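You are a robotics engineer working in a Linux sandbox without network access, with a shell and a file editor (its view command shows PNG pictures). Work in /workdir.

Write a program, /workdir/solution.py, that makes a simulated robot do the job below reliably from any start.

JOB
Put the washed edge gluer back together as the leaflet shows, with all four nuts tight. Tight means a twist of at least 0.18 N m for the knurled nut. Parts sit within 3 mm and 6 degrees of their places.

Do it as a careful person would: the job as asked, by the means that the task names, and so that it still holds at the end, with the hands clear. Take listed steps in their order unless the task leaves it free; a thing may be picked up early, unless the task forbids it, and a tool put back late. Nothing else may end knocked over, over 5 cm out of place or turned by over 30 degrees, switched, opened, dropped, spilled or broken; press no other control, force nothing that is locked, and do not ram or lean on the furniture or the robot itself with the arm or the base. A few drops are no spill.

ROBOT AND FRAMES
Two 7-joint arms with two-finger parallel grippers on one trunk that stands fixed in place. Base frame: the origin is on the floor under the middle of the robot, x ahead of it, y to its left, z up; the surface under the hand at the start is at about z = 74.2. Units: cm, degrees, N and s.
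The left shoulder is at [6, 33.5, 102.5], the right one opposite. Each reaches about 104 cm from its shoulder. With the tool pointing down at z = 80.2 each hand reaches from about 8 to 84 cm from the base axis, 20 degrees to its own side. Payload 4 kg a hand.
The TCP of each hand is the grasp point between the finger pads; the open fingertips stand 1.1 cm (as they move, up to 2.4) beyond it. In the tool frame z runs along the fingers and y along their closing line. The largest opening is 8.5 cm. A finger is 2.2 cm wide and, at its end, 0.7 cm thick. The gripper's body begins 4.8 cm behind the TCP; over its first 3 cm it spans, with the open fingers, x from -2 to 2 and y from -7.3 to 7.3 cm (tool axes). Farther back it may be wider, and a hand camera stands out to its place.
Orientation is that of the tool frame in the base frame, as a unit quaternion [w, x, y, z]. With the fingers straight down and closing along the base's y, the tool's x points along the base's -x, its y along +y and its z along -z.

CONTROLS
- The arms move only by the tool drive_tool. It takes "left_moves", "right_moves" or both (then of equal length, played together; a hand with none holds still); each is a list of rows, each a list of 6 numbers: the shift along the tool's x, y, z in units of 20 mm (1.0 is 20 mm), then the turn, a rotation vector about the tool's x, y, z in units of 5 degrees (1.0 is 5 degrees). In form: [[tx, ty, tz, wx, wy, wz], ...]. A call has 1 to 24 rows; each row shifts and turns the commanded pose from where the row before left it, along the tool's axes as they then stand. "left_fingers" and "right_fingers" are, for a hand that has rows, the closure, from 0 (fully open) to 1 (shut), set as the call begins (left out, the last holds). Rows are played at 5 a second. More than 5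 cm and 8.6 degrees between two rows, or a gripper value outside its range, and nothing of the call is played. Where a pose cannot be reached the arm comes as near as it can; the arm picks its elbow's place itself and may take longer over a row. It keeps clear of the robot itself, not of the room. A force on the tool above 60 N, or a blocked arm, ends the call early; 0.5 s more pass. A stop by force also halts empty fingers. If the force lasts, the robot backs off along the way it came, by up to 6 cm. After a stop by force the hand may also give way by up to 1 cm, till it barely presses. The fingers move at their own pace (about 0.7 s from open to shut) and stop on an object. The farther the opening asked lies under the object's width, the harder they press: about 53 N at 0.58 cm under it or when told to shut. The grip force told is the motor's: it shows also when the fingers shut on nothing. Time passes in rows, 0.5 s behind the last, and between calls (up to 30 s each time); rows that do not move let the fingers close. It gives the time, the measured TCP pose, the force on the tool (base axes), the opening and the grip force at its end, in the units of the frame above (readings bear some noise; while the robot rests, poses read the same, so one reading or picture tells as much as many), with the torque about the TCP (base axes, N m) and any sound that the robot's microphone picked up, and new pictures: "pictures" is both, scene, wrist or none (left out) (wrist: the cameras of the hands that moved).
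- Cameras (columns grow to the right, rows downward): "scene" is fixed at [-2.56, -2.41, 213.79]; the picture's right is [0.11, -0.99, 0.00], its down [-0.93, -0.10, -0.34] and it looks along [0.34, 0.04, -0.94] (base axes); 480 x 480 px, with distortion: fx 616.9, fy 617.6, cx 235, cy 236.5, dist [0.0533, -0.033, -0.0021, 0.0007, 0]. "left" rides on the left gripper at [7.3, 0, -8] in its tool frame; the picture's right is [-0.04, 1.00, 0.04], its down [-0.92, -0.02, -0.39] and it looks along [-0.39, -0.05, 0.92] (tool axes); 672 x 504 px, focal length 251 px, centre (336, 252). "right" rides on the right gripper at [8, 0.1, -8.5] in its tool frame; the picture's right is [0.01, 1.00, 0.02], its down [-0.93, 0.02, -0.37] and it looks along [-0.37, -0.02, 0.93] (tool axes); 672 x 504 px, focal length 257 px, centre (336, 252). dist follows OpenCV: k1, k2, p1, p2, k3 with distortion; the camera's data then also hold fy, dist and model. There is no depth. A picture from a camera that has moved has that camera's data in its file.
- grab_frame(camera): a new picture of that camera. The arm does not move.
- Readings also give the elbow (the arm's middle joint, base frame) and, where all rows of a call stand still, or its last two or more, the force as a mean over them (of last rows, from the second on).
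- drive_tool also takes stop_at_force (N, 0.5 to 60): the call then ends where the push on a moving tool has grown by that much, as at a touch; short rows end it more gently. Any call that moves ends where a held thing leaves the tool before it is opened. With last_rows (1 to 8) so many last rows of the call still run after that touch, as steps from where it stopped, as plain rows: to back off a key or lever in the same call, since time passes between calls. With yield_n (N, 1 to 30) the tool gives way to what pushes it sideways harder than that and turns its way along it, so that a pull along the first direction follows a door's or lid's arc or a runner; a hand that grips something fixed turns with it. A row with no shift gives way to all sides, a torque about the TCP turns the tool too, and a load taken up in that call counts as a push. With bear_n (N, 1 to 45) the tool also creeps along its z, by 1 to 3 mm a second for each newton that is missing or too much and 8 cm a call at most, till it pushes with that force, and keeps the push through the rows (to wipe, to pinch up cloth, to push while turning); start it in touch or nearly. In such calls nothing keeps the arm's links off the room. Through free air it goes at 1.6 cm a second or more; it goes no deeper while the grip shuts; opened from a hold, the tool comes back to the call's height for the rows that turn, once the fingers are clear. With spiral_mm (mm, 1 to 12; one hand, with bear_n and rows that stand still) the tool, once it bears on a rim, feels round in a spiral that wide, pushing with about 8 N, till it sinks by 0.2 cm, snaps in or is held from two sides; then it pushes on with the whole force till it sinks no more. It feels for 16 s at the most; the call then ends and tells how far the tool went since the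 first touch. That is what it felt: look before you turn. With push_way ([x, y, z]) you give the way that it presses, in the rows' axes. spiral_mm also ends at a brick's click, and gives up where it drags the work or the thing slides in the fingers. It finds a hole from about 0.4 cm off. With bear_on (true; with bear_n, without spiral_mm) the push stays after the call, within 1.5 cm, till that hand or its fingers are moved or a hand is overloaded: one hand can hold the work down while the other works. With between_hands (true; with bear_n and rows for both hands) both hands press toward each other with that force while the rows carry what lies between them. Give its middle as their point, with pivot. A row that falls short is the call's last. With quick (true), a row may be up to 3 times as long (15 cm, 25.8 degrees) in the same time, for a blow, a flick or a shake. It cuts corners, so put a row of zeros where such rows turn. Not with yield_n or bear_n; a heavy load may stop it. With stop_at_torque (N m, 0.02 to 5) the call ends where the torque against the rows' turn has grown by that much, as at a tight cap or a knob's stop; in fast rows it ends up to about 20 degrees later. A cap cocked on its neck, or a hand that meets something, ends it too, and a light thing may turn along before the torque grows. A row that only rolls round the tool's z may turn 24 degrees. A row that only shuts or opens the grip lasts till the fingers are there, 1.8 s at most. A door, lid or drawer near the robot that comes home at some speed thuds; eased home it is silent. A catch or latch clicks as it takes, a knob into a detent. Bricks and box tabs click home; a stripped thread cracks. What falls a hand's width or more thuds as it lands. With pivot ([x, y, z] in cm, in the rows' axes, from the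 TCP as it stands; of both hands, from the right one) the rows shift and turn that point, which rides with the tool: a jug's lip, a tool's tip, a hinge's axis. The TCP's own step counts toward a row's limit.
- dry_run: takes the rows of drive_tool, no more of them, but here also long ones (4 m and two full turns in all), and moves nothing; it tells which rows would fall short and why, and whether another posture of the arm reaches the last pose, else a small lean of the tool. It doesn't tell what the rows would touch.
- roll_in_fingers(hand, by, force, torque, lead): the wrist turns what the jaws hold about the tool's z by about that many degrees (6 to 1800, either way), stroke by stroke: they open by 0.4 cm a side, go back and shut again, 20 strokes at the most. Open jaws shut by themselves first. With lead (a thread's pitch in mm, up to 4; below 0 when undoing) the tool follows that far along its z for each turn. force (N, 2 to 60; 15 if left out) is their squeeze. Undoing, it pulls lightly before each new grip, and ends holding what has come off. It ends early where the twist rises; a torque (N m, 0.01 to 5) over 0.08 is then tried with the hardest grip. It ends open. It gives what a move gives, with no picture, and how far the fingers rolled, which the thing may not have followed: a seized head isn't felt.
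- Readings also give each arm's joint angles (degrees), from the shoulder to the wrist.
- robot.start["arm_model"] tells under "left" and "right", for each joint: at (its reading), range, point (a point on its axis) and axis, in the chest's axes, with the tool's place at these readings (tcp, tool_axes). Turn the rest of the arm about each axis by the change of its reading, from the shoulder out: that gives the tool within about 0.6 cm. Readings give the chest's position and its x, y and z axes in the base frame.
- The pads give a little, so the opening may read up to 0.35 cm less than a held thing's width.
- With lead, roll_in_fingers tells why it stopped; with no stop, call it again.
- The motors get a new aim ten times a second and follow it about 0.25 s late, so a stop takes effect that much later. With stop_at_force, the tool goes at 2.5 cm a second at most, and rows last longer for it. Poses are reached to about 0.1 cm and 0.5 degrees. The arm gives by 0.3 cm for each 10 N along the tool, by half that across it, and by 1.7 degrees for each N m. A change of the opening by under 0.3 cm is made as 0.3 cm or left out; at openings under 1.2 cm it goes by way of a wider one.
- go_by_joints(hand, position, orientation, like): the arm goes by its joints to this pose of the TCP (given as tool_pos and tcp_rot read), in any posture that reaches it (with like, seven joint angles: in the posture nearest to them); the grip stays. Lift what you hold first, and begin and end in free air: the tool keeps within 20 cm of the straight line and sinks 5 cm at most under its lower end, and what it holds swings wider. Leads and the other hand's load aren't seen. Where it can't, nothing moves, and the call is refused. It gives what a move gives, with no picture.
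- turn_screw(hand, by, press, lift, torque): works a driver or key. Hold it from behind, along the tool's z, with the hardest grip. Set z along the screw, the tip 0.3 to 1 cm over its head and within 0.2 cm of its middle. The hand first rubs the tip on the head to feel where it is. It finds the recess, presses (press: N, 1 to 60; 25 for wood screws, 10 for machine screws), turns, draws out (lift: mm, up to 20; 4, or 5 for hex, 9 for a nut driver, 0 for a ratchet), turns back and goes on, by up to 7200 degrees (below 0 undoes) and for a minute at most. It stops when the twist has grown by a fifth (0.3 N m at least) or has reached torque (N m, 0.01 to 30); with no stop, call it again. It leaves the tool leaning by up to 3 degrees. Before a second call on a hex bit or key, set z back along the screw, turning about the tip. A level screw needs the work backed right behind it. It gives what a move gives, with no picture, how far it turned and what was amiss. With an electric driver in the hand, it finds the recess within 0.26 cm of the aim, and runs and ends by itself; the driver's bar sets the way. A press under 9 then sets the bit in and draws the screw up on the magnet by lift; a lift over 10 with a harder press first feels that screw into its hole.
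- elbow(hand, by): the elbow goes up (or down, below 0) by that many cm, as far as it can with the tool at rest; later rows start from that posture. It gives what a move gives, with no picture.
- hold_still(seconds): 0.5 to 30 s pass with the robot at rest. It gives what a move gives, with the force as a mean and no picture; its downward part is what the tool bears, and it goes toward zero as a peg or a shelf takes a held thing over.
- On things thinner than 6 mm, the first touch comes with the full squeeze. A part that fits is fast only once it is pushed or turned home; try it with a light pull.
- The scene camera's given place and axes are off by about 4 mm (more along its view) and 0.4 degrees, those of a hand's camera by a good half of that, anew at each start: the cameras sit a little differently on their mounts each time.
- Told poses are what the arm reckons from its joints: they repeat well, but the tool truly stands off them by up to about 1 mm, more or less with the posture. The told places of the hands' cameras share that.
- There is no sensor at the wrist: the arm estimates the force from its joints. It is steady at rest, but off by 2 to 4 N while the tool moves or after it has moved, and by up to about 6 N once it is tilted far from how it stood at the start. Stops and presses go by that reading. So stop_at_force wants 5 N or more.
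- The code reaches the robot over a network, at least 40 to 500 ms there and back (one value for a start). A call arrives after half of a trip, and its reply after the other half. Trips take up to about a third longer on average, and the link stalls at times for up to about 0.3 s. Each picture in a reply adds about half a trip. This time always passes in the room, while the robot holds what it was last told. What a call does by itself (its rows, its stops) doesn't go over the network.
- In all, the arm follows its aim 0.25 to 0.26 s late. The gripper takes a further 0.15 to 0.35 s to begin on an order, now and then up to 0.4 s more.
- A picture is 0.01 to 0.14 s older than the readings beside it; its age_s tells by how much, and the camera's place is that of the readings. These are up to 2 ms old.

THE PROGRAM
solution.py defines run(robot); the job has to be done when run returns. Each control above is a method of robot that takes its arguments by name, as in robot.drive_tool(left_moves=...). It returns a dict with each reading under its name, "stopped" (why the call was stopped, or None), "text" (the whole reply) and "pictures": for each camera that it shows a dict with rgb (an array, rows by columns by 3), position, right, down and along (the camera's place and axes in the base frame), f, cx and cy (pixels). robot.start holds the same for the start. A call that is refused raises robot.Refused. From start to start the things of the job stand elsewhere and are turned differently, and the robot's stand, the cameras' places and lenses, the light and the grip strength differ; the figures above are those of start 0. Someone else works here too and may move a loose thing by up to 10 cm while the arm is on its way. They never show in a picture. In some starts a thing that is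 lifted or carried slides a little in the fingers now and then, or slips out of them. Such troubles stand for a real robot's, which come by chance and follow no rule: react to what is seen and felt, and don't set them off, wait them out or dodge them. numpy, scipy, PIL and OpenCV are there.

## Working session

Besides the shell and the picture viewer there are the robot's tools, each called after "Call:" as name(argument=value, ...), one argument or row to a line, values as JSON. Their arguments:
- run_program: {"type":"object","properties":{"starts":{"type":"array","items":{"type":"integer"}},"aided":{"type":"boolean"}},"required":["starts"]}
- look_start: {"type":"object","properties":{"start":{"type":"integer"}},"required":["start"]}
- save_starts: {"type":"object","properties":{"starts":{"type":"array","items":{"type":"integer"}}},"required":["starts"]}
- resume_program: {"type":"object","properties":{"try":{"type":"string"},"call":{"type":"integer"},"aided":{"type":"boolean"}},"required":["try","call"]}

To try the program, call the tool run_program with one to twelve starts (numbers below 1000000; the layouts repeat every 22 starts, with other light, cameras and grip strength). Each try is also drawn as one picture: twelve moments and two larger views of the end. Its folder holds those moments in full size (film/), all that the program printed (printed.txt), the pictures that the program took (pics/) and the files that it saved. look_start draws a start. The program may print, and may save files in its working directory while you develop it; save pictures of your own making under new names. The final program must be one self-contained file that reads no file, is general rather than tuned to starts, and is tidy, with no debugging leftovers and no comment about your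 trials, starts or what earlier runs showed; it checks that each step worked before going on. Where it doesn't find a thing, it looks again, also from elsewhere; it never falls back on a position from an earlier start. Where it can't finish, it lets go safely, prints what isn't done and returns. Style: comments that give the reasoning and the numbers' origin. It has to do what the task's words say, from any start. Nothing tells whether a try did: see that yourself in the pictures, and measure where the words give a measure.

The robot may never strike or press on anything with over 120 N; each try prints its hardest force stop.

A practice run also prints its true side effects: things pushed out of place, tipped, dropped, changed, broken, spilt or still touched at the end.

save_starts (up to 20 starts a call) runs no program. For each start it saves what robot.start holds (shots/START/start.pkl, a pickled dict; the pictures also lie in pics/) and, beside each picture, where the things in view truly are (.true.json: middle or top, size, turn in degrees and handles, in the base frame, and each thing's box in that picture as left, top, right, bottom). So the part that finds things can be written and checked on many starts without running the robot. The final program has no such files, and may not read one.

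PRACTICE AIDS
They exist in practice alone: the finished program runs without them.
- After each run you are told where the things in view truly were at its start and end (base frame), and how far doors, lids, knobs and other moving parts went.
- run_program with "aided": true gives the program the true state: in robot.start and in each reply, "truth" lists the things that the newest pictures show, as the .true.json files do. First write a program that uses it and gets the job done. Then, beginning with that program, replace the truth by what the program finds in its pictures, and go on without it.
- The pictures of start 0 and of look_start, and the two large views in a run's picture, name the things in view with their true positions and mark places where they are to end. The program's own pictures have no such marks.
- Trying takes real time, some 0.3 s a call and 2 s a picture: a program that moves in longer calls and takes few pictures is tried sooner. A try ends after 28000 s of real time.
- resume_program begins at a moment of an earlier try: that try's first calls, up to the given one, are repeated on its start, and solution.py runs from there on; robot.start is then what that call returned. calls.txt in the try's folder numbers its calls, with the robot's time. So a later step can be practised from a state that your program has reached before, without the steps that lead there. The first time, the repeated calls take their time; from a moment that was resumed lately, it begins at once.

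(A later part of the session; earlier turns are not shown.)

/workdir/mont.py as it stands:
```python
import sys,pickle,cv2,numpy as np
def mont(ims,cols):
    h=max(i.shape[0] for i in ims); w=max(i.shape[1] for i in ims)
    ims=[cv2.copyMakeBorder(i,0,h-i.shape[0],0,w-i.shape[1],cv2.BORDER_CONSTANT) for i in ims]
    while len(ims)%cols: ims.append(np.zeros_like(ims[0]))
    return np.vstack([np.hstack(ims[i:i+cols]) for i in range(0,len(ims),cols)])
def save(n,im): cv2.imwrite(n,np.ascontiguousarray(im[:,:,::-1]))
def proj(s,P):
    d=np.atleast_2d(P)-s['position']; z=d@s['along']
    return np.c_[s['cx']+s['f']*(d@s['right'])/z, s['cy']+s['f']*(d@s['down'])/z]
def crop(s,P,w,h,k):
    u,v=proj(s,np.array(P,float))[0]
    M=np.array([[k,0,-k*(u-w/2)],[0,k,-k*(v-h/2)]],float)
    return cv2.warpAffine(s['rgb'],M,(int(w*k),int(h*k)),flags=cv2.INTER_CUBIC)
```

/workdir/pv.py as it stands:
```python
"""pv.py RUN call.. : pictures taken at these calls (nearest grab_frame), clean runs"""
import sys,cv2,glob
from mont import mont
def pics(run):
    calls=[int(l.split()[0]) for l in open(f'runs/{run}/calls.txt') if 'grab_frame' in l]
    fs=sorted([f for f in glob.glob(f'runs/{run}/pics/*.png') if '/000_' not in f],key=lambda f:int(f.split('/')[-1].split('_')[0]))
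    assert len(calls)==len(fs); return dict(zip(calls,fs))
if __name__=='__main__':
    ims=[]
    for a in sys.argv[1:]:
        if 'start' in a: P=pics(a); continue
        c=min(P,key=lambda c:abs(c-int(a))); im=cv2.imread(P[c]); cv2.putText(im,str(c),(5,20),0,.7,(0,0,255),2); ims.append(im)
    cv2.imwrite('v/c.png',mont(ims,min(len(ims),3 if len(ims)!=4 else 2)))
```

Call:
run_program(
  starts=[63,64,65,66,67,68,69,70,71,72],
)

```text
start 63: the program ran to its end; ended at 2219 s after 574 calls; force stops 0; side effects: none; picture: runs/037_start63/film.png
truly, at the start (base frame, cm): gluer frame middle [58.7, 11.9, 78.2], turned -109.0 degrees; glue pan middle [37.0, 26.6, 74.4], turned -97.0 degrees; glue roller middle [62.7, 34.8, 76.2], turned -87.0 degrees; pressure roller middle [48.0, 31.6, 74.4], turned 87.0 degrees; bearing block middle [53.6, -3.3, 74.8], turned 104.0 degrees; bearing cap middle [35.8, 45.9, 73.7], turned 63.0 degrees; bearing block middle [60.4, -31.0, 74.8], turned -94.0 degrees; bearing cap middle [40.1, 5.8, 73.7], turned -170.0 degrees; glue wiper middle [59.9, -11.5, 73.8], turned -141.0 degrees; feed table middle [43.8, -15.8, 73.4], turned 109.0 degrees; delivery table middle [40.1, 18.0, 73.4], turned -67.0 degrees; side guide middle [50.8, -10.4, 73.9], turned -3.0 degrees; knurled nut middle [52.7, -18.2, 73.6], turned 35.0 degrees; knurled nut middle [71.6, -7.0, 73.6], turned -138.0 degrees; knurled nut middle [44.4, -24.9, 73.6], turned -10.0 degrees; knurled nut middle [43.0, 29.9, 73.6], turned 147.0 degrees
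truly, at the end (base frame, cm): gluer frame middle [58.6, 11.9, 78.2], turned -109.0 degrees; glue pan middle [58.6, 11.9, 75.8], turned -109.0 degrees; glue roller middle [58.4, 11.2, 77.8], turned -109.0 degrees; pressure roller middle [58.6, 11.9, 81.3], turned -110.0 degrees; bearing block middle [60.6, 17.6, 79.6], turned -109.0 degrees; bearing cap middle [56.6, 6.3, 82.0], turned -109.0 degrees; bearing block middle [56.6, 6.3, 79.6], turned 71.0 degrees; bearing cap middle [60.6, 17.5, 82.0], turned 71.0 degrees; glue wiper middle [61.4, 11.0, 78.2], turned -109.0 degrees; feed table middle [53.1, 13.9, 79.5], turned -110.0 degrees; delivery table middle [64.5, 9.8, 79.5], turned -109.0 degrees; side guide middle [52.4, 16.1, 80.7], turned 71.0 degrees; knurled nut middle [58.9, 5.4, 83.3], turned 123.0 degrees; knurled nut middle [54.3, 7.1, 83.3], turned -107.0 degrees; knurled nut middle [62.9, 16.8, 83.3], turned -81.0 degrees; knurled nut middle [58.2, 18.4, 83.3], turned 16.0 degrees
Trouble: the glue roller did not come up
Trouble: the fingers missed the pressure roller
Trouble: stopped (right hand): the held thing left the tool; the commanded pose is now the measured one
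Trouble: stopped in row 5 (right hand): the held thing left the tool; the commanded pose is now the measured one
The gluer is put together and its four nuts are tight.

start 64: the program ran to its end; ended at 1699 s after 427 calls; force stops 0; side effects: none; picture: runs/037_start64/film.png
truly, at the start (base frame, cm): gluer frame middle [50.0, 5.7, 78.7], turned -90.0 degrees; glue pan middle [37.2, 23.6, 75.1], turned 109.0 degrees; glue roller middle [45.7, 42.0, 75.8], turned 168.0 degrees; pressure roller middle [49.8, 24.5, 75.0], turned -50.0 degrees; bearing block middle [64.7, -8.0, 75.4], turned -72.0 degrees; bearing cap middle [38.7, -19.1, 74.3], turned 56.0 degrees; bearing block middle [61.5, -30.0, 75.4], turned 71.0 degrees; bearing cap middle [69.7, -26.4, 74.3], turned -138.0 degrees; glue wiper middle [69.8, 0.2, 74.4], turned 73.0 degrees; feed table middle [38.2, -9.1, 74.0], turned -106.0 degrees; delivery table middle [49.2, -9.2, 74.0], turned -176.0 degrees; side guide middle [47.6, -21.7, 74.5], turned -82.0 degrees; knurled nut middle [59.3, -15.2, 74.2], turned 102.0 degrees; knurled nut middle [32.2, 34.1, 74.2], turned -2.0 degrees; knurled nut middle [53.6, -29.9, 74.2], turned -63.0 degrees; knurled nut middle [33.4, -0.6, 74.2], turned 43.0 degrees
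truly, at the end (base frame, cm): gluer frame middle [50.0, 5.7, 78.7], turned -90.0 degrees; glue pan middle [50.1, 5.7, 76.4], turned 90.0 degrees; glue roller middle [50.0, 5.0, 78.4], turned -90.0 degrees; pressure roller middle [50.0, 5.7, 81.8], turned 90.0 degrees; bearing block middle [50.0, -0.2, 80.1], turned -90.0 degrees; bearing cap middle [50.0, 11.6, 82.5], turned -90.0 degrees; bearing block middle [50.0, 11.6, 80.1], turned -90.0 degrees; bearing cap middle [50.1, -0.2, 82.5], turned 90.0 degrees; glue wiper middle [52.9, 5.8, 78.7], turned -90.0 degrees; feed table middle [44.3, 5.6, 80.0], turned -90.0 degrees; delivery table middle [56.1, 5.8, 80.0], turned -90.0 degrees; side guide middle [43.0, 7.5, 81.2], turned 90.0 degrees; knurled nut middle [52.5, -0.2, 83.7], turned -74.0 degrees; knurled nut middle [47.6, 11.6, 83.7], turned 20.0 degrees; knurled nut middle [47.6, -0.2, 83.7], turned -76.0 degrees; knurled nut middle [52.4, 11.6, 83.7], turned 72.0 degrees
Trouble: the fingers missed the bearing cap
The gluer is put together and its four nuts are tight.

start 65: the program ran to its end; ended at 2244 s after 640 calls; force stops 0; side effects: none; picture: runs/037_start65/film.png
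truly, at the start (base frame, cm): gluer frame middle [55.6, 5.4, 78.2], turned -70.0 degrees; glue pan middle [34.0, 32.2, 74.4], turned -49.0 degrees; glue roller middle [46.9, 34.0, 75.2], turned 167.0 degrees; pressure roller middle [62.5, 25.5, 76.2], turned -71.0 degrees; bearing block middle [34.9, -23.1, 74.8], turned -45.0 degrees; bearing cap middle [50.6, -29.7, 73.7], turned -79.0 degrees; bearing block middle [72.3, -30.6, 74.8], turned -136.0 degrees; bearing cap middle [41.5, -6.4, 73.7], turned 164.0 degrees; glue wiper middle [44.1, 24.6, 73.8], turned -67.0 degrees; feed table middle [39.8, -32.8, 73.4], turned 103.0 degrees; delivery table middle [46.7, -15.9, 73.4], turned -140.0 degrees; side guide middle [57.7, -35.8, 73.9], turned -24.0 degrees; knurled nut middle [66.1, -16.7, 73.6], turned -106.0 degrees; knurled nut middle [42.1, 13.0, 73.6], turned -24.0 degrees; knurled nut middle [67.0, -22.3, 73.6], turned 67.0 degrees; knurled nut middle [33.8, 13.4, 73.6], turned 156.0 degrees
truly, at the end (base frame, cm): gluer frame middle [55.4, 5.4, 78.2], turned -70.0 degrees; glue pan middle [55.4, 5.4, 75.8], turned 110.0 degrees; glue roller middle [55.7, 4.7, 77.8], turned -70.0 degrees; pressure roller middle [55.4, 5.4, 81.3], turned -70.0 degrees; bearing block middle [57.5, -0.3, 79.6], turned 110.0 degrees; bearing cap middle [57.4, -0.3, 82.0], turned -71.0 degrees; bearing block middle [53.4, 11.0, 79.6], turned 110.0 degrees; bearing cap middle [53.4, 11.0, 82.0], turned -70.0 degrees; glue wiper middle [58.2, 6.4, 78.2], turned -70.0 degrees; feed table middle [49.9, 3.4, 79.5], turned -70.0 degrees; delivery table middle [61.3, 7.5, 79.5], turned -70.0 degrees; side guide middle [48.1, 4.7, 80.7], turned 110.0 degrees; knurled nut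 middle [59.8, 0.6, 83.3], turned 23.0 degrees; knurled nut middle [51.0, 10.2, 83.3], turned -65.0 degrees; knurled nut middle [55.7, 11.9, 83.3], turned -121.0 degrees; knurled nut middle [55.2, -1.1, 83.3], turned -38.0 degrees
Trouble: the bearing block did not come up
Trouble: the bearing cap does not go into its seat
Trouble: the bearing cap does not go into its seat
Trouble: stopped (right hand): the held thing left the tool; the commanded pose is now the measured one
The gluer is put together and its four nuts are tight.

start 66: the program ran to its end; ended at 1745 s after 440 calls; force stops 0; side effects: none; picture: runs/037_start66/film.png
truly, at the start (base frame, cm): gluer frame middle [44.3, 2.7, 79.5], turned -94.0 degrees; glue pan middle [28.1, 6.7, 75.7], turned 82.0 degrees; glue roller middle [60.5, 32.1, 76.5], turned 93.0 degrees; pressure roller middle [36.9, 40.6, 75.6], turned 22.0 degrees; bearing block middle [53.2, -20.8, 76.0], turned -126.0 degrees; bearing cap middle [61.5, -4.8, 74.9], turned -31.0 degrees; bearing block middle [50.7, -15.7, 76.0], turned 92.0 degrees; bearing cap middle [60.0, -16.2, 74.9], turned -178.0 degrees; glue wiper middle [50.3, 14.0, 75.0], turned 165.0 degrees; feed table middle [45.8, -34.7, 74.6], turned -178.0 degrees; delivery table middle [33.1, -21.8, 74.6], turned 120.0 degrees; side guide middle [38.0, -11.8, 75.1], turned 94.0 degrees; knurled nut middle [54.8, -27.1, 74.8], turned 93.0 degrees; knurled nut middle [25.8, -9.5, 74.8], turned 59.0 degrees; knurled nut middle [28.6, 34.0, 74.8], turned -7.0 degrees; knurled nut middle [44.8, -22.7, 74.8], turned -150.0 degrees
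truly, at the end (base frame, cm): gluer frame middle [44.2, 2.6, 79.5], turned -94.0 degrees; glue pan middle [44.3, 2.6, 77.0], turned 86.0 degrees; glue roller middle [44.2, 2.0, 79.1], turned -95.0 degrees; pressure roller middle [44.3, 2.6, 82.7], turned 86.0 degrees; bearing block middle [43.8, -3.5, 80.9], turned 86.0 degrees; bearing cap middle [44.8, 8.7, 83.4], turned 86.0 degrees; bearing block middle [44.8, 8.7, 80.9], turned 85.0 degrees; bearing cap middle [43.8, -3.4, 83.4], turned -95.0 degrees; glue wiper middle [47.2, 2.4, 79.4], turned -94.0 degrees; feed table middle [38.3, 3.1, 80.8], turned -95.0 degrees; delivery table middle [50.6, 2.2, 80.8], turned -96.0 degrees; side guide middle [37.1, 5.1, 82.1], turned 86.0 degrees; knurled nut middle [46.3, -3.6, 84.6], turned 139.0 degrees; knurled nut middle [47.2, 8.5, 84.6], turned -147.0 degrees; knurled nut middle [42.2, 8.9, 84.6], turned -176.0 degrees; knurled nut middle [41.3, -3.2, 84.6], turned -112.0 degrees
The gluer is put together and its four nuts are tight.

start 67: the program ran to its end; ended at 1824 s after 421 calls; force stops 0; side effects: none; picture: runs/037_start67/film.png
truly, at the start (base frame, cm): gluer frame middle [49.8, 0.0, 79.0], turned -77.0 degrees; glue pan middle [32.4, 20.5, 75.2], turned 119.0 degrees; glue roller middle [33.3, 0.1, 76.6], turned 91.0 degrees; pressure roller middle [65.1, 26.0, 75.1], turned -4.0 degrees; bearing block middle [43.7, -26.1, 75.5], turned -169.0 degrees; bearing cap middle [53.0, -38.3, 74.4], turned -146.0 degrees; bearing block middle [66.1, 1.8, 75.5], turned 115.0 degrees; bearing cap middle [51.4, -27.8, 74.4], turned 167.0 degrees; glue wiper middle [40.7, 14.9, 74.5], turned 80.0 degrees; feed table middle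 [33.7, -30.5, 74.1], turned 32.0 degrees; delivery table middle [32.0, 2.7, 74.1], turned 94.0 degrees; side guide middle [42.0, 27.1, 74.6], turned 72.0 degrees; knurled nut middle [62.9, 9.2, 74.3], turned -61.0 degrees; knurled nut middle [37.2, -12.9, 74.3], turned 88.0 degrees; knurled nut middle [62.3, -10.4, 74.3], turned 8.0 degrees; knurled nut middle [60.3, -25.2, 74.3], turned -65.0 degrees
truly, at the end (base frame, cm): gluer frame middle [49.8, 0.0, 79.0], turned -77.0 degrees; glue pan middle [49.8, 0.0, 76.5], turned 103.0 degrees; glue roller middle [50.0, -0.8, 78.6], turned -77.0 degrees; pressure roller middle [49.7, 0.1, 82.1], turned -77.0 degrees; bearing block middle [51.2, -5.9, 80.4], turned -77.0 degrees; bearing cap middle [51.2, -6.0, 82.8], turned 103.0 degrees; bearing block middle [48.4, 5.9, 80.4], turned -77.0 degrees; bearing cap middle [48.4, 5.9, 82.8], turned -77.0 degrees; glue wiper middle [52.7, 0.7, 78.9], turned -77.0 degrees; feed table middle [44.1, -1.4, 80.3], turned -77.0 degrees; delivery table middle [55.9, 1.4, 80.3], turned -77.0 degrees; side guide middle [42.4, 0.2, 81.5], turned -77.0 degrees; knurled nut middle [46.0, 5.3, 84.1], turned -162.0 degrees; knurled nut middle [48.8, -6.5, 84.1], turned 33.0 degrees; knurled nut middle [50.9, 6.4, 84.1], turned 31.0 degrees; knurled nut middle [53.6, -5.3, 84.1], turned -15.0 degrees
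The gluer is put together and its four nuts are tight.

start 68: the program ran to its end; ended at 1813 s after 431 calls; force stops 0; side effects: none; picture: runs/037_start68/film.png
truly, at the start (base frame, cm): gluer frame middle [46.3, -1.1, 79.6], turned -79.0 degrees; glue pan middle [34.6, 13.2, 75.8], turned 67.0 degrees; glue roller middle [46.2, 24.9, 77.5], turned -97.0 degrees; pressure roller middle [28.7, 33.3, 75.7], turned 153.0 degrees; bearing block middle [61.6, 5.2, 76.1], turned 175.0 degrees; bearing cap middle [57.6, -12.5, 75.0], turned 113.0 degrees; bearing block middle [54.0, -20.6, 76.1], turned 162.0 degrees; bearing cap middle [61.8, -33.9, 75.0], turned 69.0 degrees; glue wiper middle [27.6, 24.2, 75.1], turned -39.0 degrees; feed table middle [30.3, -16.0, 74.7], turned 31.0 degrees; delivery table middle [30.8, -35.2, 74.7], turned -133.0 degrees; side guide middle [59.5, -23.6, 75.2], turned -144.0 degrees; knurled nut middle [64.1, -1.1, 74.9], turned 71.0 degrees; knurled nut middle [30.0, 7.1, 74.9], turned 107.0 degrees; knurled nut middle [43.8, -17.1, 74.9], turned -82.0 degrees; knurled nut middle [38.6, 29.6, 74.9], turned -66.0 degrees
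truly, at the end (base frame, cm): gluer frame middle [46.2, -1.1, 79.6], turned -79.0 degrees; glue pan middle [46.3, -1.2, 77.1], turned 101.0 degrees; glue roller middle [46.4, -1.8, 79.2], turned -79.0 degrees; pressure roller middle [46.3, -1.2, 82.8], turned 101.0 degrees; bearing block middle [45.2, 4.8, 81.0], turned -79.0 degrees; bearing cap middle [47.4, -7.1, 83.5], turned -79.0 degrees; bearing block middle [47.4, -7.2, 81.0], turned -79.0 degrees; bearing cap middle [45.1, 4.9, 83.5], turned 101.0 degrees; glue wiper middle [49.2, -0.6, 79.6], turned -79.0 degrees; feed table middle [40.4, -2.2, 80.9], turned -79.0 degrees; delivery table middle [52.5, 0.0, 80.9], turned -79.0 degrees; side guide middle [38.8, -0.7, 82.2], turned -79.0 degrees; knurled nut middle [49.8, -6.7, 84.8], turned 85.0 degrees; knurled nut middle [42.6, 4.4, 84.8], turned -98.0 degrees; knurled nut middle [44.9, -7.6, 84.8], turned 56.0 degrees; knurled nut middle [47.6, 5.3, 84.8], turned 117.0 degrees
Trouble: the fingers missed the bearing cap
The gluer is put together and its four nuts are tight.

start 69: the program ran to its end; ended at 1926 s after 514 calls; force stops 0; side effects: none; picture: runs/037_start69/film.png
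truly, at the start (base frame, cm): gluer frame middle [57.4, 2.1, 79.6], turned -99.0 degrees; glue pan middle [41.3, 24.4, 75.9], turned -84.0 degrees; glue roller middle [50.5, 36.9, 76.7], turned -72.0 degrees; pressure roller middle [68.0, 18.8, 76.2], turned 136.0 degrees; bearing block middle [38.6, -11.4, 76.2], turned -40.0 degrees; bearing cap middle [62.6, 32.3, 75.2], turned -163.0 degrees; bearing block middle [48.1, -32.6, 76.2], turned 153.0 degrees; bearing cap middle [39.8, -2.4, 75.2], turned 11.0 degrees; glue wiper middle [42.7, -25.0, 75.3], turned -105.0 degrees; feed table middle [39.3, 11.9, 74.9], turned 170.0 degrees; delivery table middle [52.8, -22.5, 74.9], turned 66.0 degrees; side guide middle [56.1, -33.2, 75.4], turned 47.0 degrees; knurled nut middle [77.1, 7.3, 75.1], turned 60.0 degrees; knurled nut middle [67.3, -22.6, 75.1], turned -145.0 degrees; knurled nut middle [66.8, -30.3, 75.1], turned -119.0 degrees; knurled nut middle [46.3, -17.6, 75.1], turned -42.0 degrees
truly, at the end (base frame, cm): gluer frame middle [57.4, 2.1, 79.6], turned -99.0 degrees; glue pan middle [57.4, 2.1, 77.2], turned -99.0 degrees; glue roller middle [57.3, 1.4, 79.3], turned -99.0 degrees; pressure roller middle [57.4, 2.0, 82.7], turned -99.0 degrees; bearing block middle [58.3, 7.9, 81.0], turned 80.0 degrees; bearing cap middle [56.5, -3.8, 83.4], turned 81.0 degrees; bearing block middle [56.4, -3.8, 81.0], turned -99.0 degrees; bearing cap middle [58.3, 8.0, 83.4], turned -99.0 degrees; glue wiper middle [60.2, 1.6, 79.6], turned -99.0 degrees; feed table middle [51.6, 3.1, 80.9], turned -99.0 degrees; delivery table middle [63.4, 1.1, 80.9], turned -100.0 degrees; side guide middle [50.6, 5.0, 82.1], turned -100.0 degrees; knurled nut middle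 [55.9, 8.3, 84.6], turned -107.0 degrees; knurled nut middle [58.8, -4.1, 84.6], turned -17.0 degrees; knurled nut middle [54.0, -3.3, 84.6], turned 56.0 degrees; knurled nut middle [60.8, 7.5, 84.6], turned -59.0 degrees
truly, parts that move: small blank side panel turns from 180 (shut) to 0 (open) degrees: -0 at the start, -0 to -0 on the way, -0 at the end
Trouble: stopped (left hand): the held thing left the tool; the commanded pose is now the measured one
Trouble: the delivery table has slipped
The gluer is put together and its four nuts are tight.

start 70: the program ran to its end; ended at 1667 s after 398 calls; force stops 0; side effects: none; picture: runs/037_start70/film.png
truly, at the start (base frame, cm): gluer frame middle [51.7, -1.9, 79.2], turned -86.0 degrees; glue pan middle [35.9, 13.8, 75.4], turned -152.0 degrees; glue roller middle [49.6, 20.2, 77.1], turned -95.0 degrees; pressure roller middle [64.7, 23.0, 75.3], turned 57.0 degrees; bearing block middle [69.5, -10.7, 75.7], turned 44.0 degrees; bearing cap middle [50.8, -19.8, 74.6], turned 33.0 degrees; bearing block middle [79.0, -32.3, 75.7], turned -1.0 degrees; bearing cap middle [70.7, -42.3, 74.6], turned 53.0 degrees; glue wiper middle [39.8, 26.0, 74.7], turned 92.0 degrees; feed table middle [34.4, -1.4, 74.3], turned -11.0 degrees; delivery table middle [37.8, -21.1, 74.3], turned 159.0 degrees; side guide middle [43.6, -26.5, 74.8], turned -170.0 degrees; knurled nut middle [58.1, -22.8, 74.5], turned 129.0 degrees; knurled nut middle [47.3, -38.6, 74.5], turned 75.0 degrees; knurled nut middle [43.4, 36.2, 74.5], turned 95.0 degrees; knurled nut middle [52.5, -33.1, 74.5], turned 100.0 degrees
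truly, at the end (base frame, cm): gluer frame middle [51.7, -1.9, 79.2], turned -86.0 degrees; glue pan middle [51.7, -2.0, 76.8], turned 94.0 degrees; glue roller middle [51.7, -2.7, 78.8], turned -86.0 degrees; pressure roller middle [51.7, -1.9, 82.4], turned 94.0 degrees; bearing block middle [51.2, 4.2, 80.7], turned 94.0 degrees; bearing cap middle [52.1, -8.0, 83.1], turned 94.0 degrees; bearing block middle [52.1, -8.0, 80.7], turned 94.0 degrees; bearing cap middle [51.2, 4.1, 83.1], turned -85.0 degrees; glue wiper middle [54.6, -1.8, 79.2], turned -86.0 degrees; feed table middle [45.7, -2.4, 80.5], turned -86.0 degrees; delivery table middle [58.0, -1.5, 80.5], turned -86.0 degrees; side guide middle [44.3, -0.6, 81.8], turned 94.0 degrees; knurled nut middle [54.6, -7.9, 84.4], turned 105.0 degrees; knurled nut middle [48.7, 4.0, 84.4], turned 60.0 degrees; knurled nut middle [53.8, 4.3, 84.4], turned -19.0 degrees; knurled nut middle [49.6, -8.2, 84.4], turned 60.0 degrees
The gluer is put together and its four nuts are tight.

start 71: the program ran to its end; ended at 2056 s after 530 calls; force stops 0; side effects: none; picture: runs/037_start71/film.png
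truly, at the start (base frame, cm): gluer frame middle [56.9, 3.4, 79.3], turned -83.0 degrees; glue pan middle [38.4, -5.9, 75.7], turned 83.0 degrees; glue roller middle [40.2, 43.8, 76.4], turned -170.0 degrees; pressure roller middle [69.0, 32.0, 75.6], turned 87.0 degrees; bearing block middle [70.7, -11.8, 76.0], turned 6.0 degrees; bearing cap middle [69.1, -28.3, 74.9], turned 44.0 degrees; bearing block middle [70.1, -18.4, 76.0], turned 96.0 degrees; bearing cap middle [61.4, 37.1, 74.9], turned -108.0 degrees; glue wiper middle [38.5, 20.1, 75.0], turned 176.0 degrees; feed table middle [64.2, -37.2, 74.6], turned -146.0 degrees; delivery table middle [59.6, -11.2, 74.6], turned 98.0 degrees; side guide middle [48.6, -28.7, 75.1], turned 70.0 degrees; knurled nut middle [36.2, 13.1, 74.8], turned 120.0 degrees; knurled nut middle [53.7, 15.4, 74.8], turned 121.0 degrees; knurled nut middle [36.5, 5.5, 74.8], turned -27.0 degrees; knurled nut middle [42.5, -18.9, 74.8], turned -100.0 degrees
truly, at the end (base frame, cm): gluer frame middle [56.9, 3.4, 79.3], turned -83.0 degrees; glue pan middle [56.9, 3.4, 77.0], turned -83.0 degrees; glue roller middle [57.0, 2.7, 79.0], turned -83.0 degrees; pressure roller middle [56.9, 3.4, 82.4], turned -83.0 degrees; bearing block middle [56.2, 9.3, 80.7], turned -83.0 degrees; bearing cap middle [57.6, -2.4, 83.1], turned -83.0 degrees; bearing block middle [57.6, -2.4, 80.7], turned -83.0 degrees; bearing cap middle [56.2, 9.3, 83.1], turned -84.0 degrees; glue wiper middle [59.8, 3.7, 79.3], turned -83.0 degrees; feed table middle [51.1, 2.7, 80.6], turned -83.0 degrees; delivery table middle [63.0, 4.1, 80.6], turned -83.0 degrees; side guide middle [49.7, 4.3, 81.8], turned -83.0 degrees; knurled nut middle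 [58.6, 9.5, 84.3], turned 56.0 degrees; knurled nut middle [55.2, -2.8, 84.3], turned 166.0 degrees; knurled nut middle [53.7, 8.9, 84.3], turned 47.0 degrees; knurled nut middle [60.0, -2.2, 84.3], turned 18.0 degrees
truly, parts that move: small blank side panel turns from 180 (shut) to 0 (open) degrees: -0 at the start, -0 to -0 on the way, -0 at the end
Trouble: the knurled nut did not come up
Trouble: stopped (right hand): the held thing left the tool; the commanded pose is now the measured one
The gluer is put together and its four nuts are tight.

start 72: the program ran to its end; ended at 2294 s after 565 calls; force stops 0; side effects: none; picture: runs/037_start72/film.png
truly, at the start (base frame, cm): gluer frame middle [58.1, -8.7, 79.3], turned -110.0 degrees; glue pan middle [38.7, 18.3, 75.4], turned -168.0 degrees; glue roller middle [48.5, 11.7, 76.2], turned 115.0 degrees; pressure roller middle [64.8, 20.3, 77.2], turned 95.0 degrees; bearing block middle [61.0, -26.7, 75.8], turned 18.0 degrees; bearing cap middle [48.0, -37.4, 74.7], turned 138.0 degrees; bearing block middle [48.5, -22.5, 75.8], turned -30.0 degrees; bearing cap middle [66.2, -37.9, 74.7], turned -80.0 degrees; glue wiper middle [51.9, 35.2, 74.8], turned -36.0 degrees; feed table middle [41.1, -17.8, 74.4], turned -80.0 degrees; delivery table middle [37.2, -36.2, 74.4], turned -155.0 degrees; side guide middle [32.8, -23.3, 74.9], turned 24.0 degrees; knurled nut middle [40.3, 2.4, 74.6], turned -1.0 degrees; knurled nut middle [38.0, 5.7, 74.6], turned -7.0 degrees; knurled nut middle [33.3, -5.6, 74.6], turned -90.0 degrees; knurled nut middle [38.1, -28.1, 74.6], turned 137.0 degrees
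truly, at the end (base frame, cm): gluer frame middle [58.0, -8.7, 79.3], turned -110.0 degrees; glue pan middle [58.1, -8.7, 76.8], turned -110.0 degrees; glue roller middle [57.8, -9.4, 78.9], turned -110.0 degrees; pressure roller middle [58.1, -8.7, 82.5], turned -111.0 degrees; bearing block middle [55.9, -14.4, 80.7], turned -110.0 degrees; bearing cap middle [60.2, -3.0, 83.2], turned -110.0 degrees; bearing block middle [60.2, -3.0, 80.7], turned 69.0 degrees; bearing cap middle [55.9, -14.4, 83.2], turned 69.0 degrees; glue wiper middle [60.8, -9.7, 79.2], turned -111.0 degrees; feed table middle [52.4, -6.6, 80.6], turned -110.0 degrees; delivery table middle [64.1, -10.9, 80.6], turned -111.0 degrees; side guide middle [51.8, -4.4, 81.8], turned -110.0 degrees; knurled nut middle [58.2, -15.3, 84.4], turned -166.0 degrees; knurled nut middle [53.5, -13.6, 84.4], turned 147.0 degrees; knurled nut middle [57.8, -2.1, 84.4], turned 77.0 degrees; knurled nut middle [62.5, -3.9, 84.4], turned 131.0 degrees
Trouble: the glue wiper does not sit right
Trouble: stopped (right hand): the held thing left the tool; the commanded pose is now the measured one
Trouble: the delivery table did not come up
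The gluer is put together and its four nuts are tight.
```

```bash
cd /workdir && cp solution.py solution_037.py && rm -rf src_037 && cp -r src src_037; ls runs/037_start65; grep -n -v -E "drive_tool$|go_by_joints$|grab_frame$" runs/037_start65/calls.txt | head -20; cat runs/037_start65/printed.txt; grep grab_frame runs/037_start65/calls.txt | awk '{printf "%s:%d ",$1,$2}'
```

```text
calls.txt
film
film.png
pics
printed.txt
solution.py
403:403 1088.6 s roll_in_fingers
405:405 1136.1 s roll_in_fingers
407:407 1183.0 s roll_in_fingers
409:409 1213.1 s roll_in_fingers
411:411 1226.5 s roll_in_fingers
435:435 1315.3 s roll_in_fingers
437:437 1362.6 s roll_in_fingers
439:439 1409.0 s roll_in_fingers
441:441 1446.4 s roll_in_fingers
443:443 1459.4 s roll_in_fingers
466:466 1545.1 s roll_in_fingers
468:468 1591.3 s roll_in_fingers
470:470 1636.5 s roll_in_fingers
472:472 1675.3 s roll_in_fingers
474:474 1688.3 s roll_in_fingers
497:497 1771.6 s roll_in_fingers
499:499 1817.7 s roll_in_fingers
501:501 1864.2 s roll_in_fingers
503:503 1903.2 s roll_in_fingers
505:505 1915.9 s roll_in_fingers
Trouble: the bearing block did not come up
Trouble: the bearing cap does not go into its seat
Trouble: the bearing cap does not go into its seat
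Trouble: stopped (right hand): the held thing left the tool; the commanded pose is now the measured one
The gluer is put together and its four nuts are tight.
3:15 5:17 7:19 9:21 11:23 13:26 15:28 17:30 19:32 21:34 23:36 25:39 28:50 30:56 32:62 37:78 39:84 41:91 47:141 51:147 56:164 61:176 63:178 67:186 71:193 76:208 81:221 83:222 87:239 91:246 96:255 101:267 103:269 108:281 112:288 117:299 119:302 121:305 125:322 129:335 133:352 138:372 151:415 153:417 155:419 159:433 163:444 167:454 173:474 177:481 182:491 188:521 190:524 195:538 199:545 204:563 210:577 212:579 217:594 221:600 226:609 231:620 233:622 238:633 242:639 247:654 252:665 257:675 272:712 274:714 276:717 280:736 284:747 288:764 293:773 297:780 302:789 307:800 309:801 314:814 318:821 323:839 328:850 333:861 346:894 348:897 350:899 354:917 358:928 362:945 368:967 372:974 377:985 383:1004 385:1006 389:1013 393:1020 398:1034 414:1231 416:1232 421:1245 425:1252 430:1261 446:1463 448:1465 452:1474 456:1481 461:1492 477:1692 479:1694 483:1701 487:1708 492:1718 508:1920 510:1922 515:1934 519:1941 524:1950 529:1962 531:1963 536:1974 540:1980 545:1995 550:2007 552:2009 556:2023 560:2030 567:2045 569:2048 571:2050 575:2059 579:2070 583:2087 588:2108 601:2150 603:2153 605:2155 609:2164 613:2175 617:2192 623:2212 627:2218 632:2228 637:2239 639:2241 
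```

View /workdir/runs/037_start65/film.png

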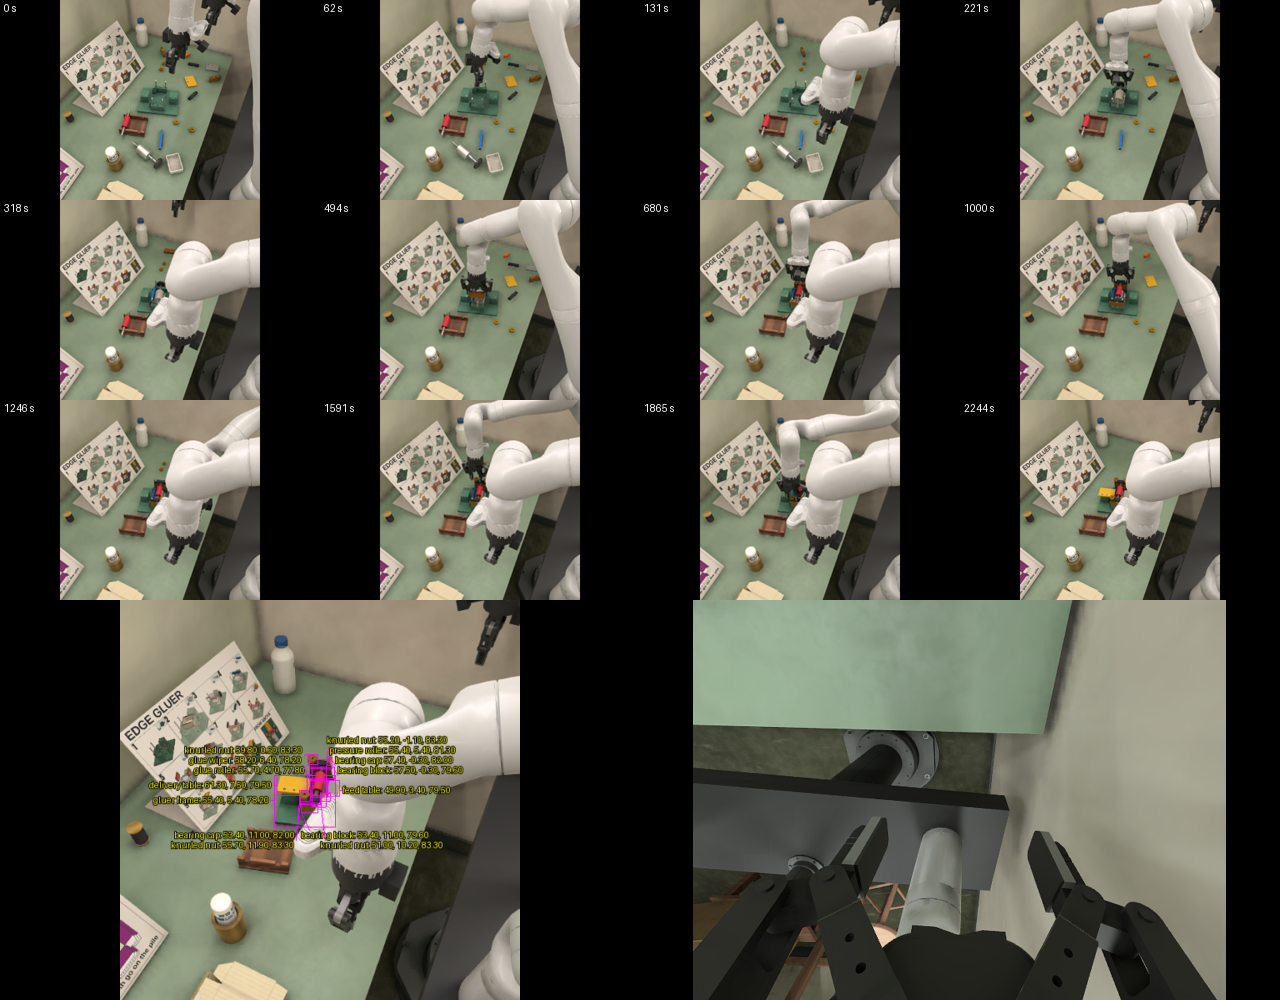

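```bash
cd /workdir && python pv.py 037_start65 242 247 252 297 302 333
```

```text
(no output)
```

View /workdir/v/c.png

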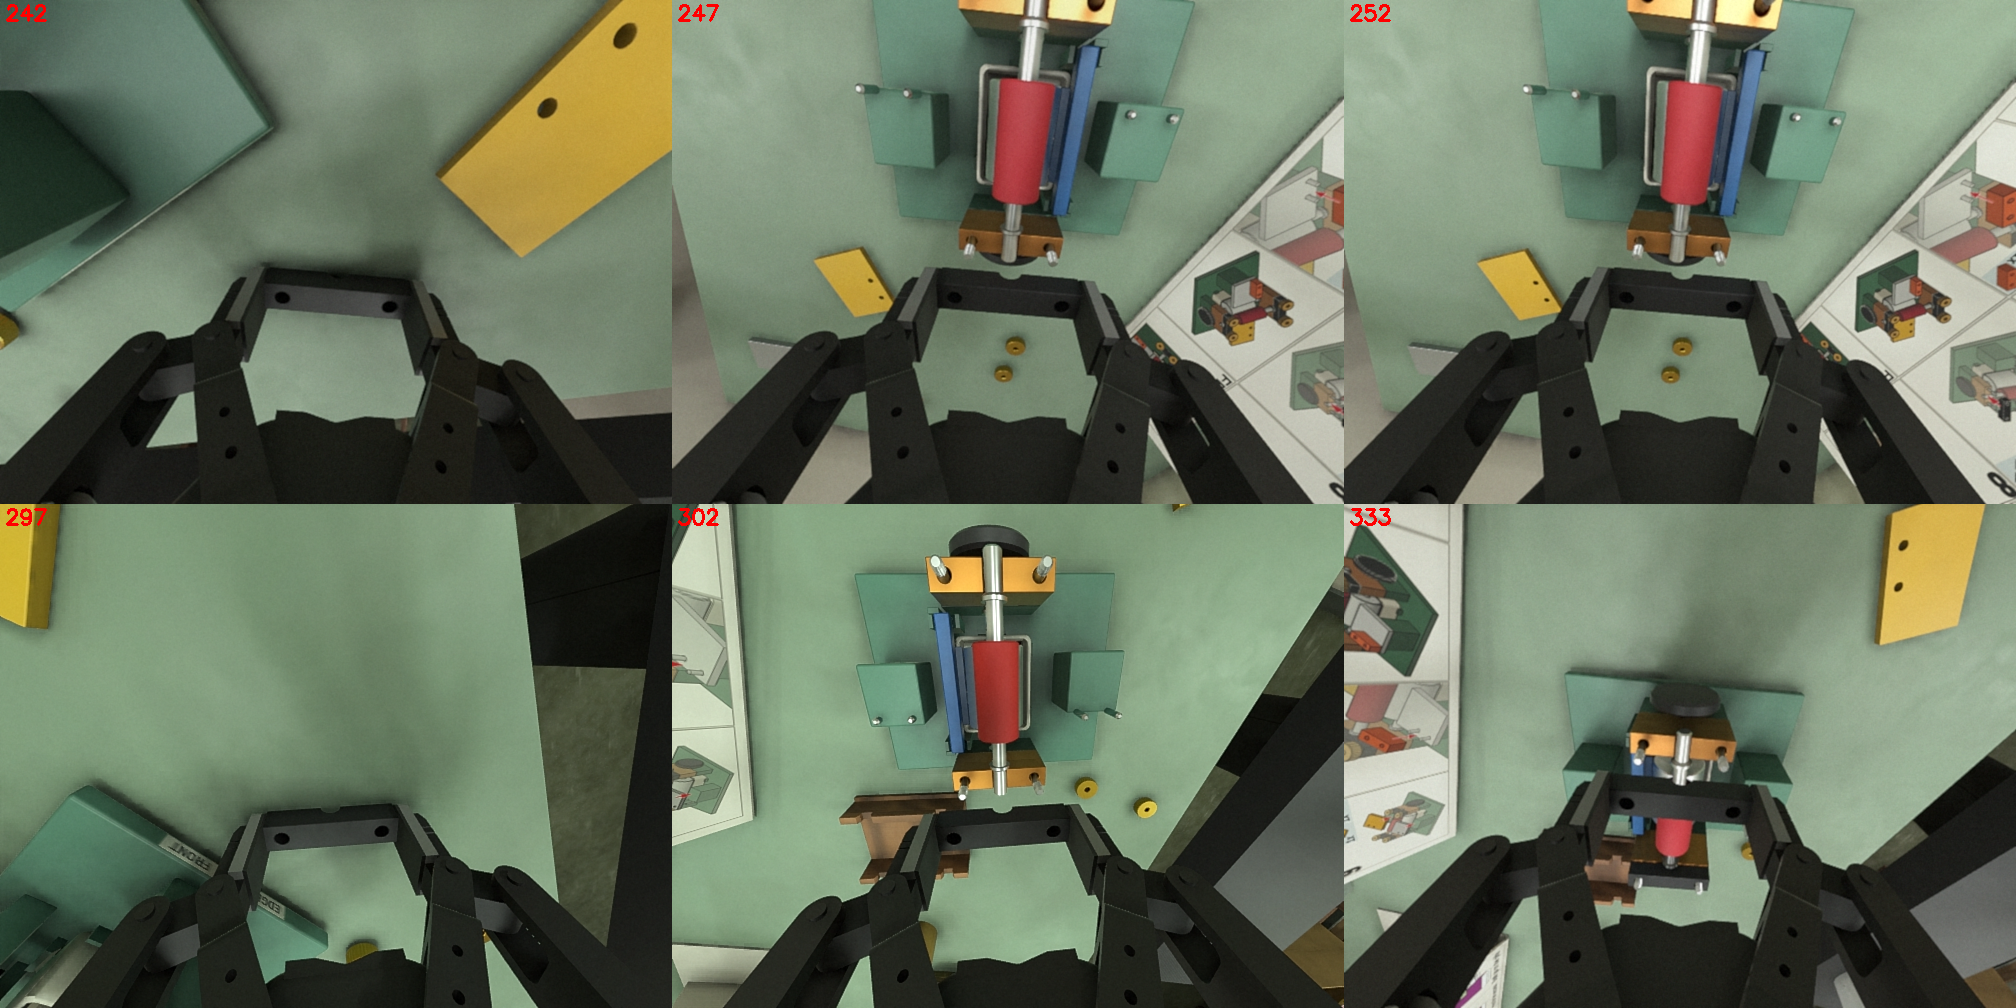

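```bash
cd /workdir && python build.py && cat build.py && tail -30 devtail.py && cat fin.py
```

```text
built; undefined: set()
"""build.py [state.pkl] : development build of solution.py"""
import glob,sys,base64,zlib
s=''.join(open(f).read() for f in sorted(glob.glob('/workdir/src/*.py')))+open('/workdir/devtail.py').read()
r=base64.b64encode(zlib.compress(open(sys.argv[1],'rb').read())).decode() if len(sys.argv)>1 and sys.argv[1]!='-' else ''
s+='RESUME = %r\n'%r
if len(sys.argv)>2: s+=open(sys.argv[2]).read()
open('/workdir/solution.py','w').write(s); compile(s,'solution.py','exec')
import dis,builtins,types
def undefined(s):
    g={'__name__':'builtins'}; c=compile(s,'solution.py','exec'); exec(c,g); bad=set()
    def walk(c):
        for i in dis.get_instructions(c):
            if i.opname=='LOAD_GLOBAL' and i.argval not in g and not hasattr(builtins,i.argval): bad.add(i.argval)
        for k in c.co_consts:
            if isinstance(k,types.CodeType): walk(k)
    walk(c); return bad
print('built; undefined:',undefined(s))
                cams=[a.camera.__dict__ for a in job.arms], joints=[a.joints.__dict__ for a in job.arms], calls=_D['calls'],
                readings=[{k: v for k, v in a.reading.items() if k.startswith(a.hand)} for a in job.arms])
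def checkpoint(job):
    pickle.dump(state(job), open('state_%d.pkl' % _D['calls'], 'wb')); log('--- checkpoint, real %.0f s' % (time.time() - _D['t0']))
_init = Job.__init__
def _init2(self, robot):
    _D['job'] = self
    if not RESUME: return _init(self, robot)
    st = pickle.loads(zlib.decompress(base64.b64decode(RESUME)))
    def arm_init(a, robot, hand):
        i = hand == 'right'; a.robot, a.hand, a.reading, a.side = robot, hand, st['readings'][i], 1 - 2 * i; a.barred = []; a.outermost = min(39, st["relief"]["sides"][a.side] - 11)
        a.joints = Kinematics.__new__(Kinematics); a.joints.__dict__ = st['joints'][i]
        a.camera = Camera.__new__(Camera); a.camera.__dict__ = st['cams'][i]
    Arm.__init__ = arm_init; _init(self, robot); w = self.world; _D['calls'] = st['calls']
    w.frame, w.scale = st['frame'], st['scale']; w.bench = w.frame[2, 3]; w.relief = Relief.__new__(Relief); w.relief.__dict__ = st['relief']
    w.cradles = [(cradle_shape(w.scale), T) for T in st.get('cradles', [])]
    w.kinds = make_kinds(w.scale); w.parts = [Part(k) for k in w.kinds for _ in k.seats]
    for p, d in zip(w.parts, st['parts']): p.__dict__.update(d)
Job.__init__ = _init2
_persist = Job.persist
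def _persist2(self, step, tries):
    if RESUME and (step == self.survey or getattr(step, 'func', 0) == self.fit_part and step.args[0].seat is not None): return True
    return _persist(self, step, tries)
Job.persist = _persist2
_run = run
def run(robot):
    Job.TRIES = 12
    try: _run(Spy(robot))
    except Exception: log(traceback.format_exc()); print(traceback.format_exc()[-120:])
    pickle.dump((_D['shots'], state(_D['job'])), open('end.pkl', 'wb')); log('end, real %.0f s' % (time.time() - _D['t0']))
"""fin.py RUNPREFIX : true offsets of the parts from their seats at the end of aided runs"""
from lib import *
for name in sorted(glob.glob('runs/%s*'%sys.argv[1])):
    meta=[]
    with open(name+'/views.pkl','rb') as f:
        while 1:
            try: meta.append(pickle.load(f))
            except EOFError: break
    st=pickle.load(open(name+'/end.pkl','rb'))[1]; kinds={k.name:k for k in make_kinds(st['scale'])}
    tr={(t['name'],tuple(np.round(t['centre'],1))):t for m in meta[-2:] for t in m['truth'] or []}.values()
    fr=[t for t in tr if t['name']=='gluer frame']
    if not fr: print(name,'no frame'); continue
    fr=fr[0]; F=pose((*fr['centre'][:2],fr['foot_top_z'][0]),turn(fr['yaw']*Z)); out=[]
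    for t in tr:
        if t['name'] in kinds:
            k=kinds[t['name']]; c=apply(inverse(F),t['centre'])-np.array({'glue roller':(.75,0,0),'glue wiper':(0,-.295,0)}.get(k.name,(0,0,0)))*st['scale']
            d=min(c-k.seats,key=np.linalg.norm); yaw=(t['yaw']-fr['yaw']+90)%180-90 if len(k.symmetries)>1 else wrap(t['yaw']-fr['yaw'])
            tilt=0 if k.rolls else min(t['tilt'],180-t['tilt']) if len(k.same)>2 else t['tilt']
            if np.linalg.norm(d)>.11 or tilt>1.5 or not k.screws and abs(yaw)>2: out.append('%s %s y%.0f t%.0f'%(k.name,d.round(2),0 if k.screws else yaw,tilt) if np.linalg.norm(d)<5 else '-')
    print(name[5:],len([t for t in tr if t['name'] in kinds]),'; '.join(out))
```

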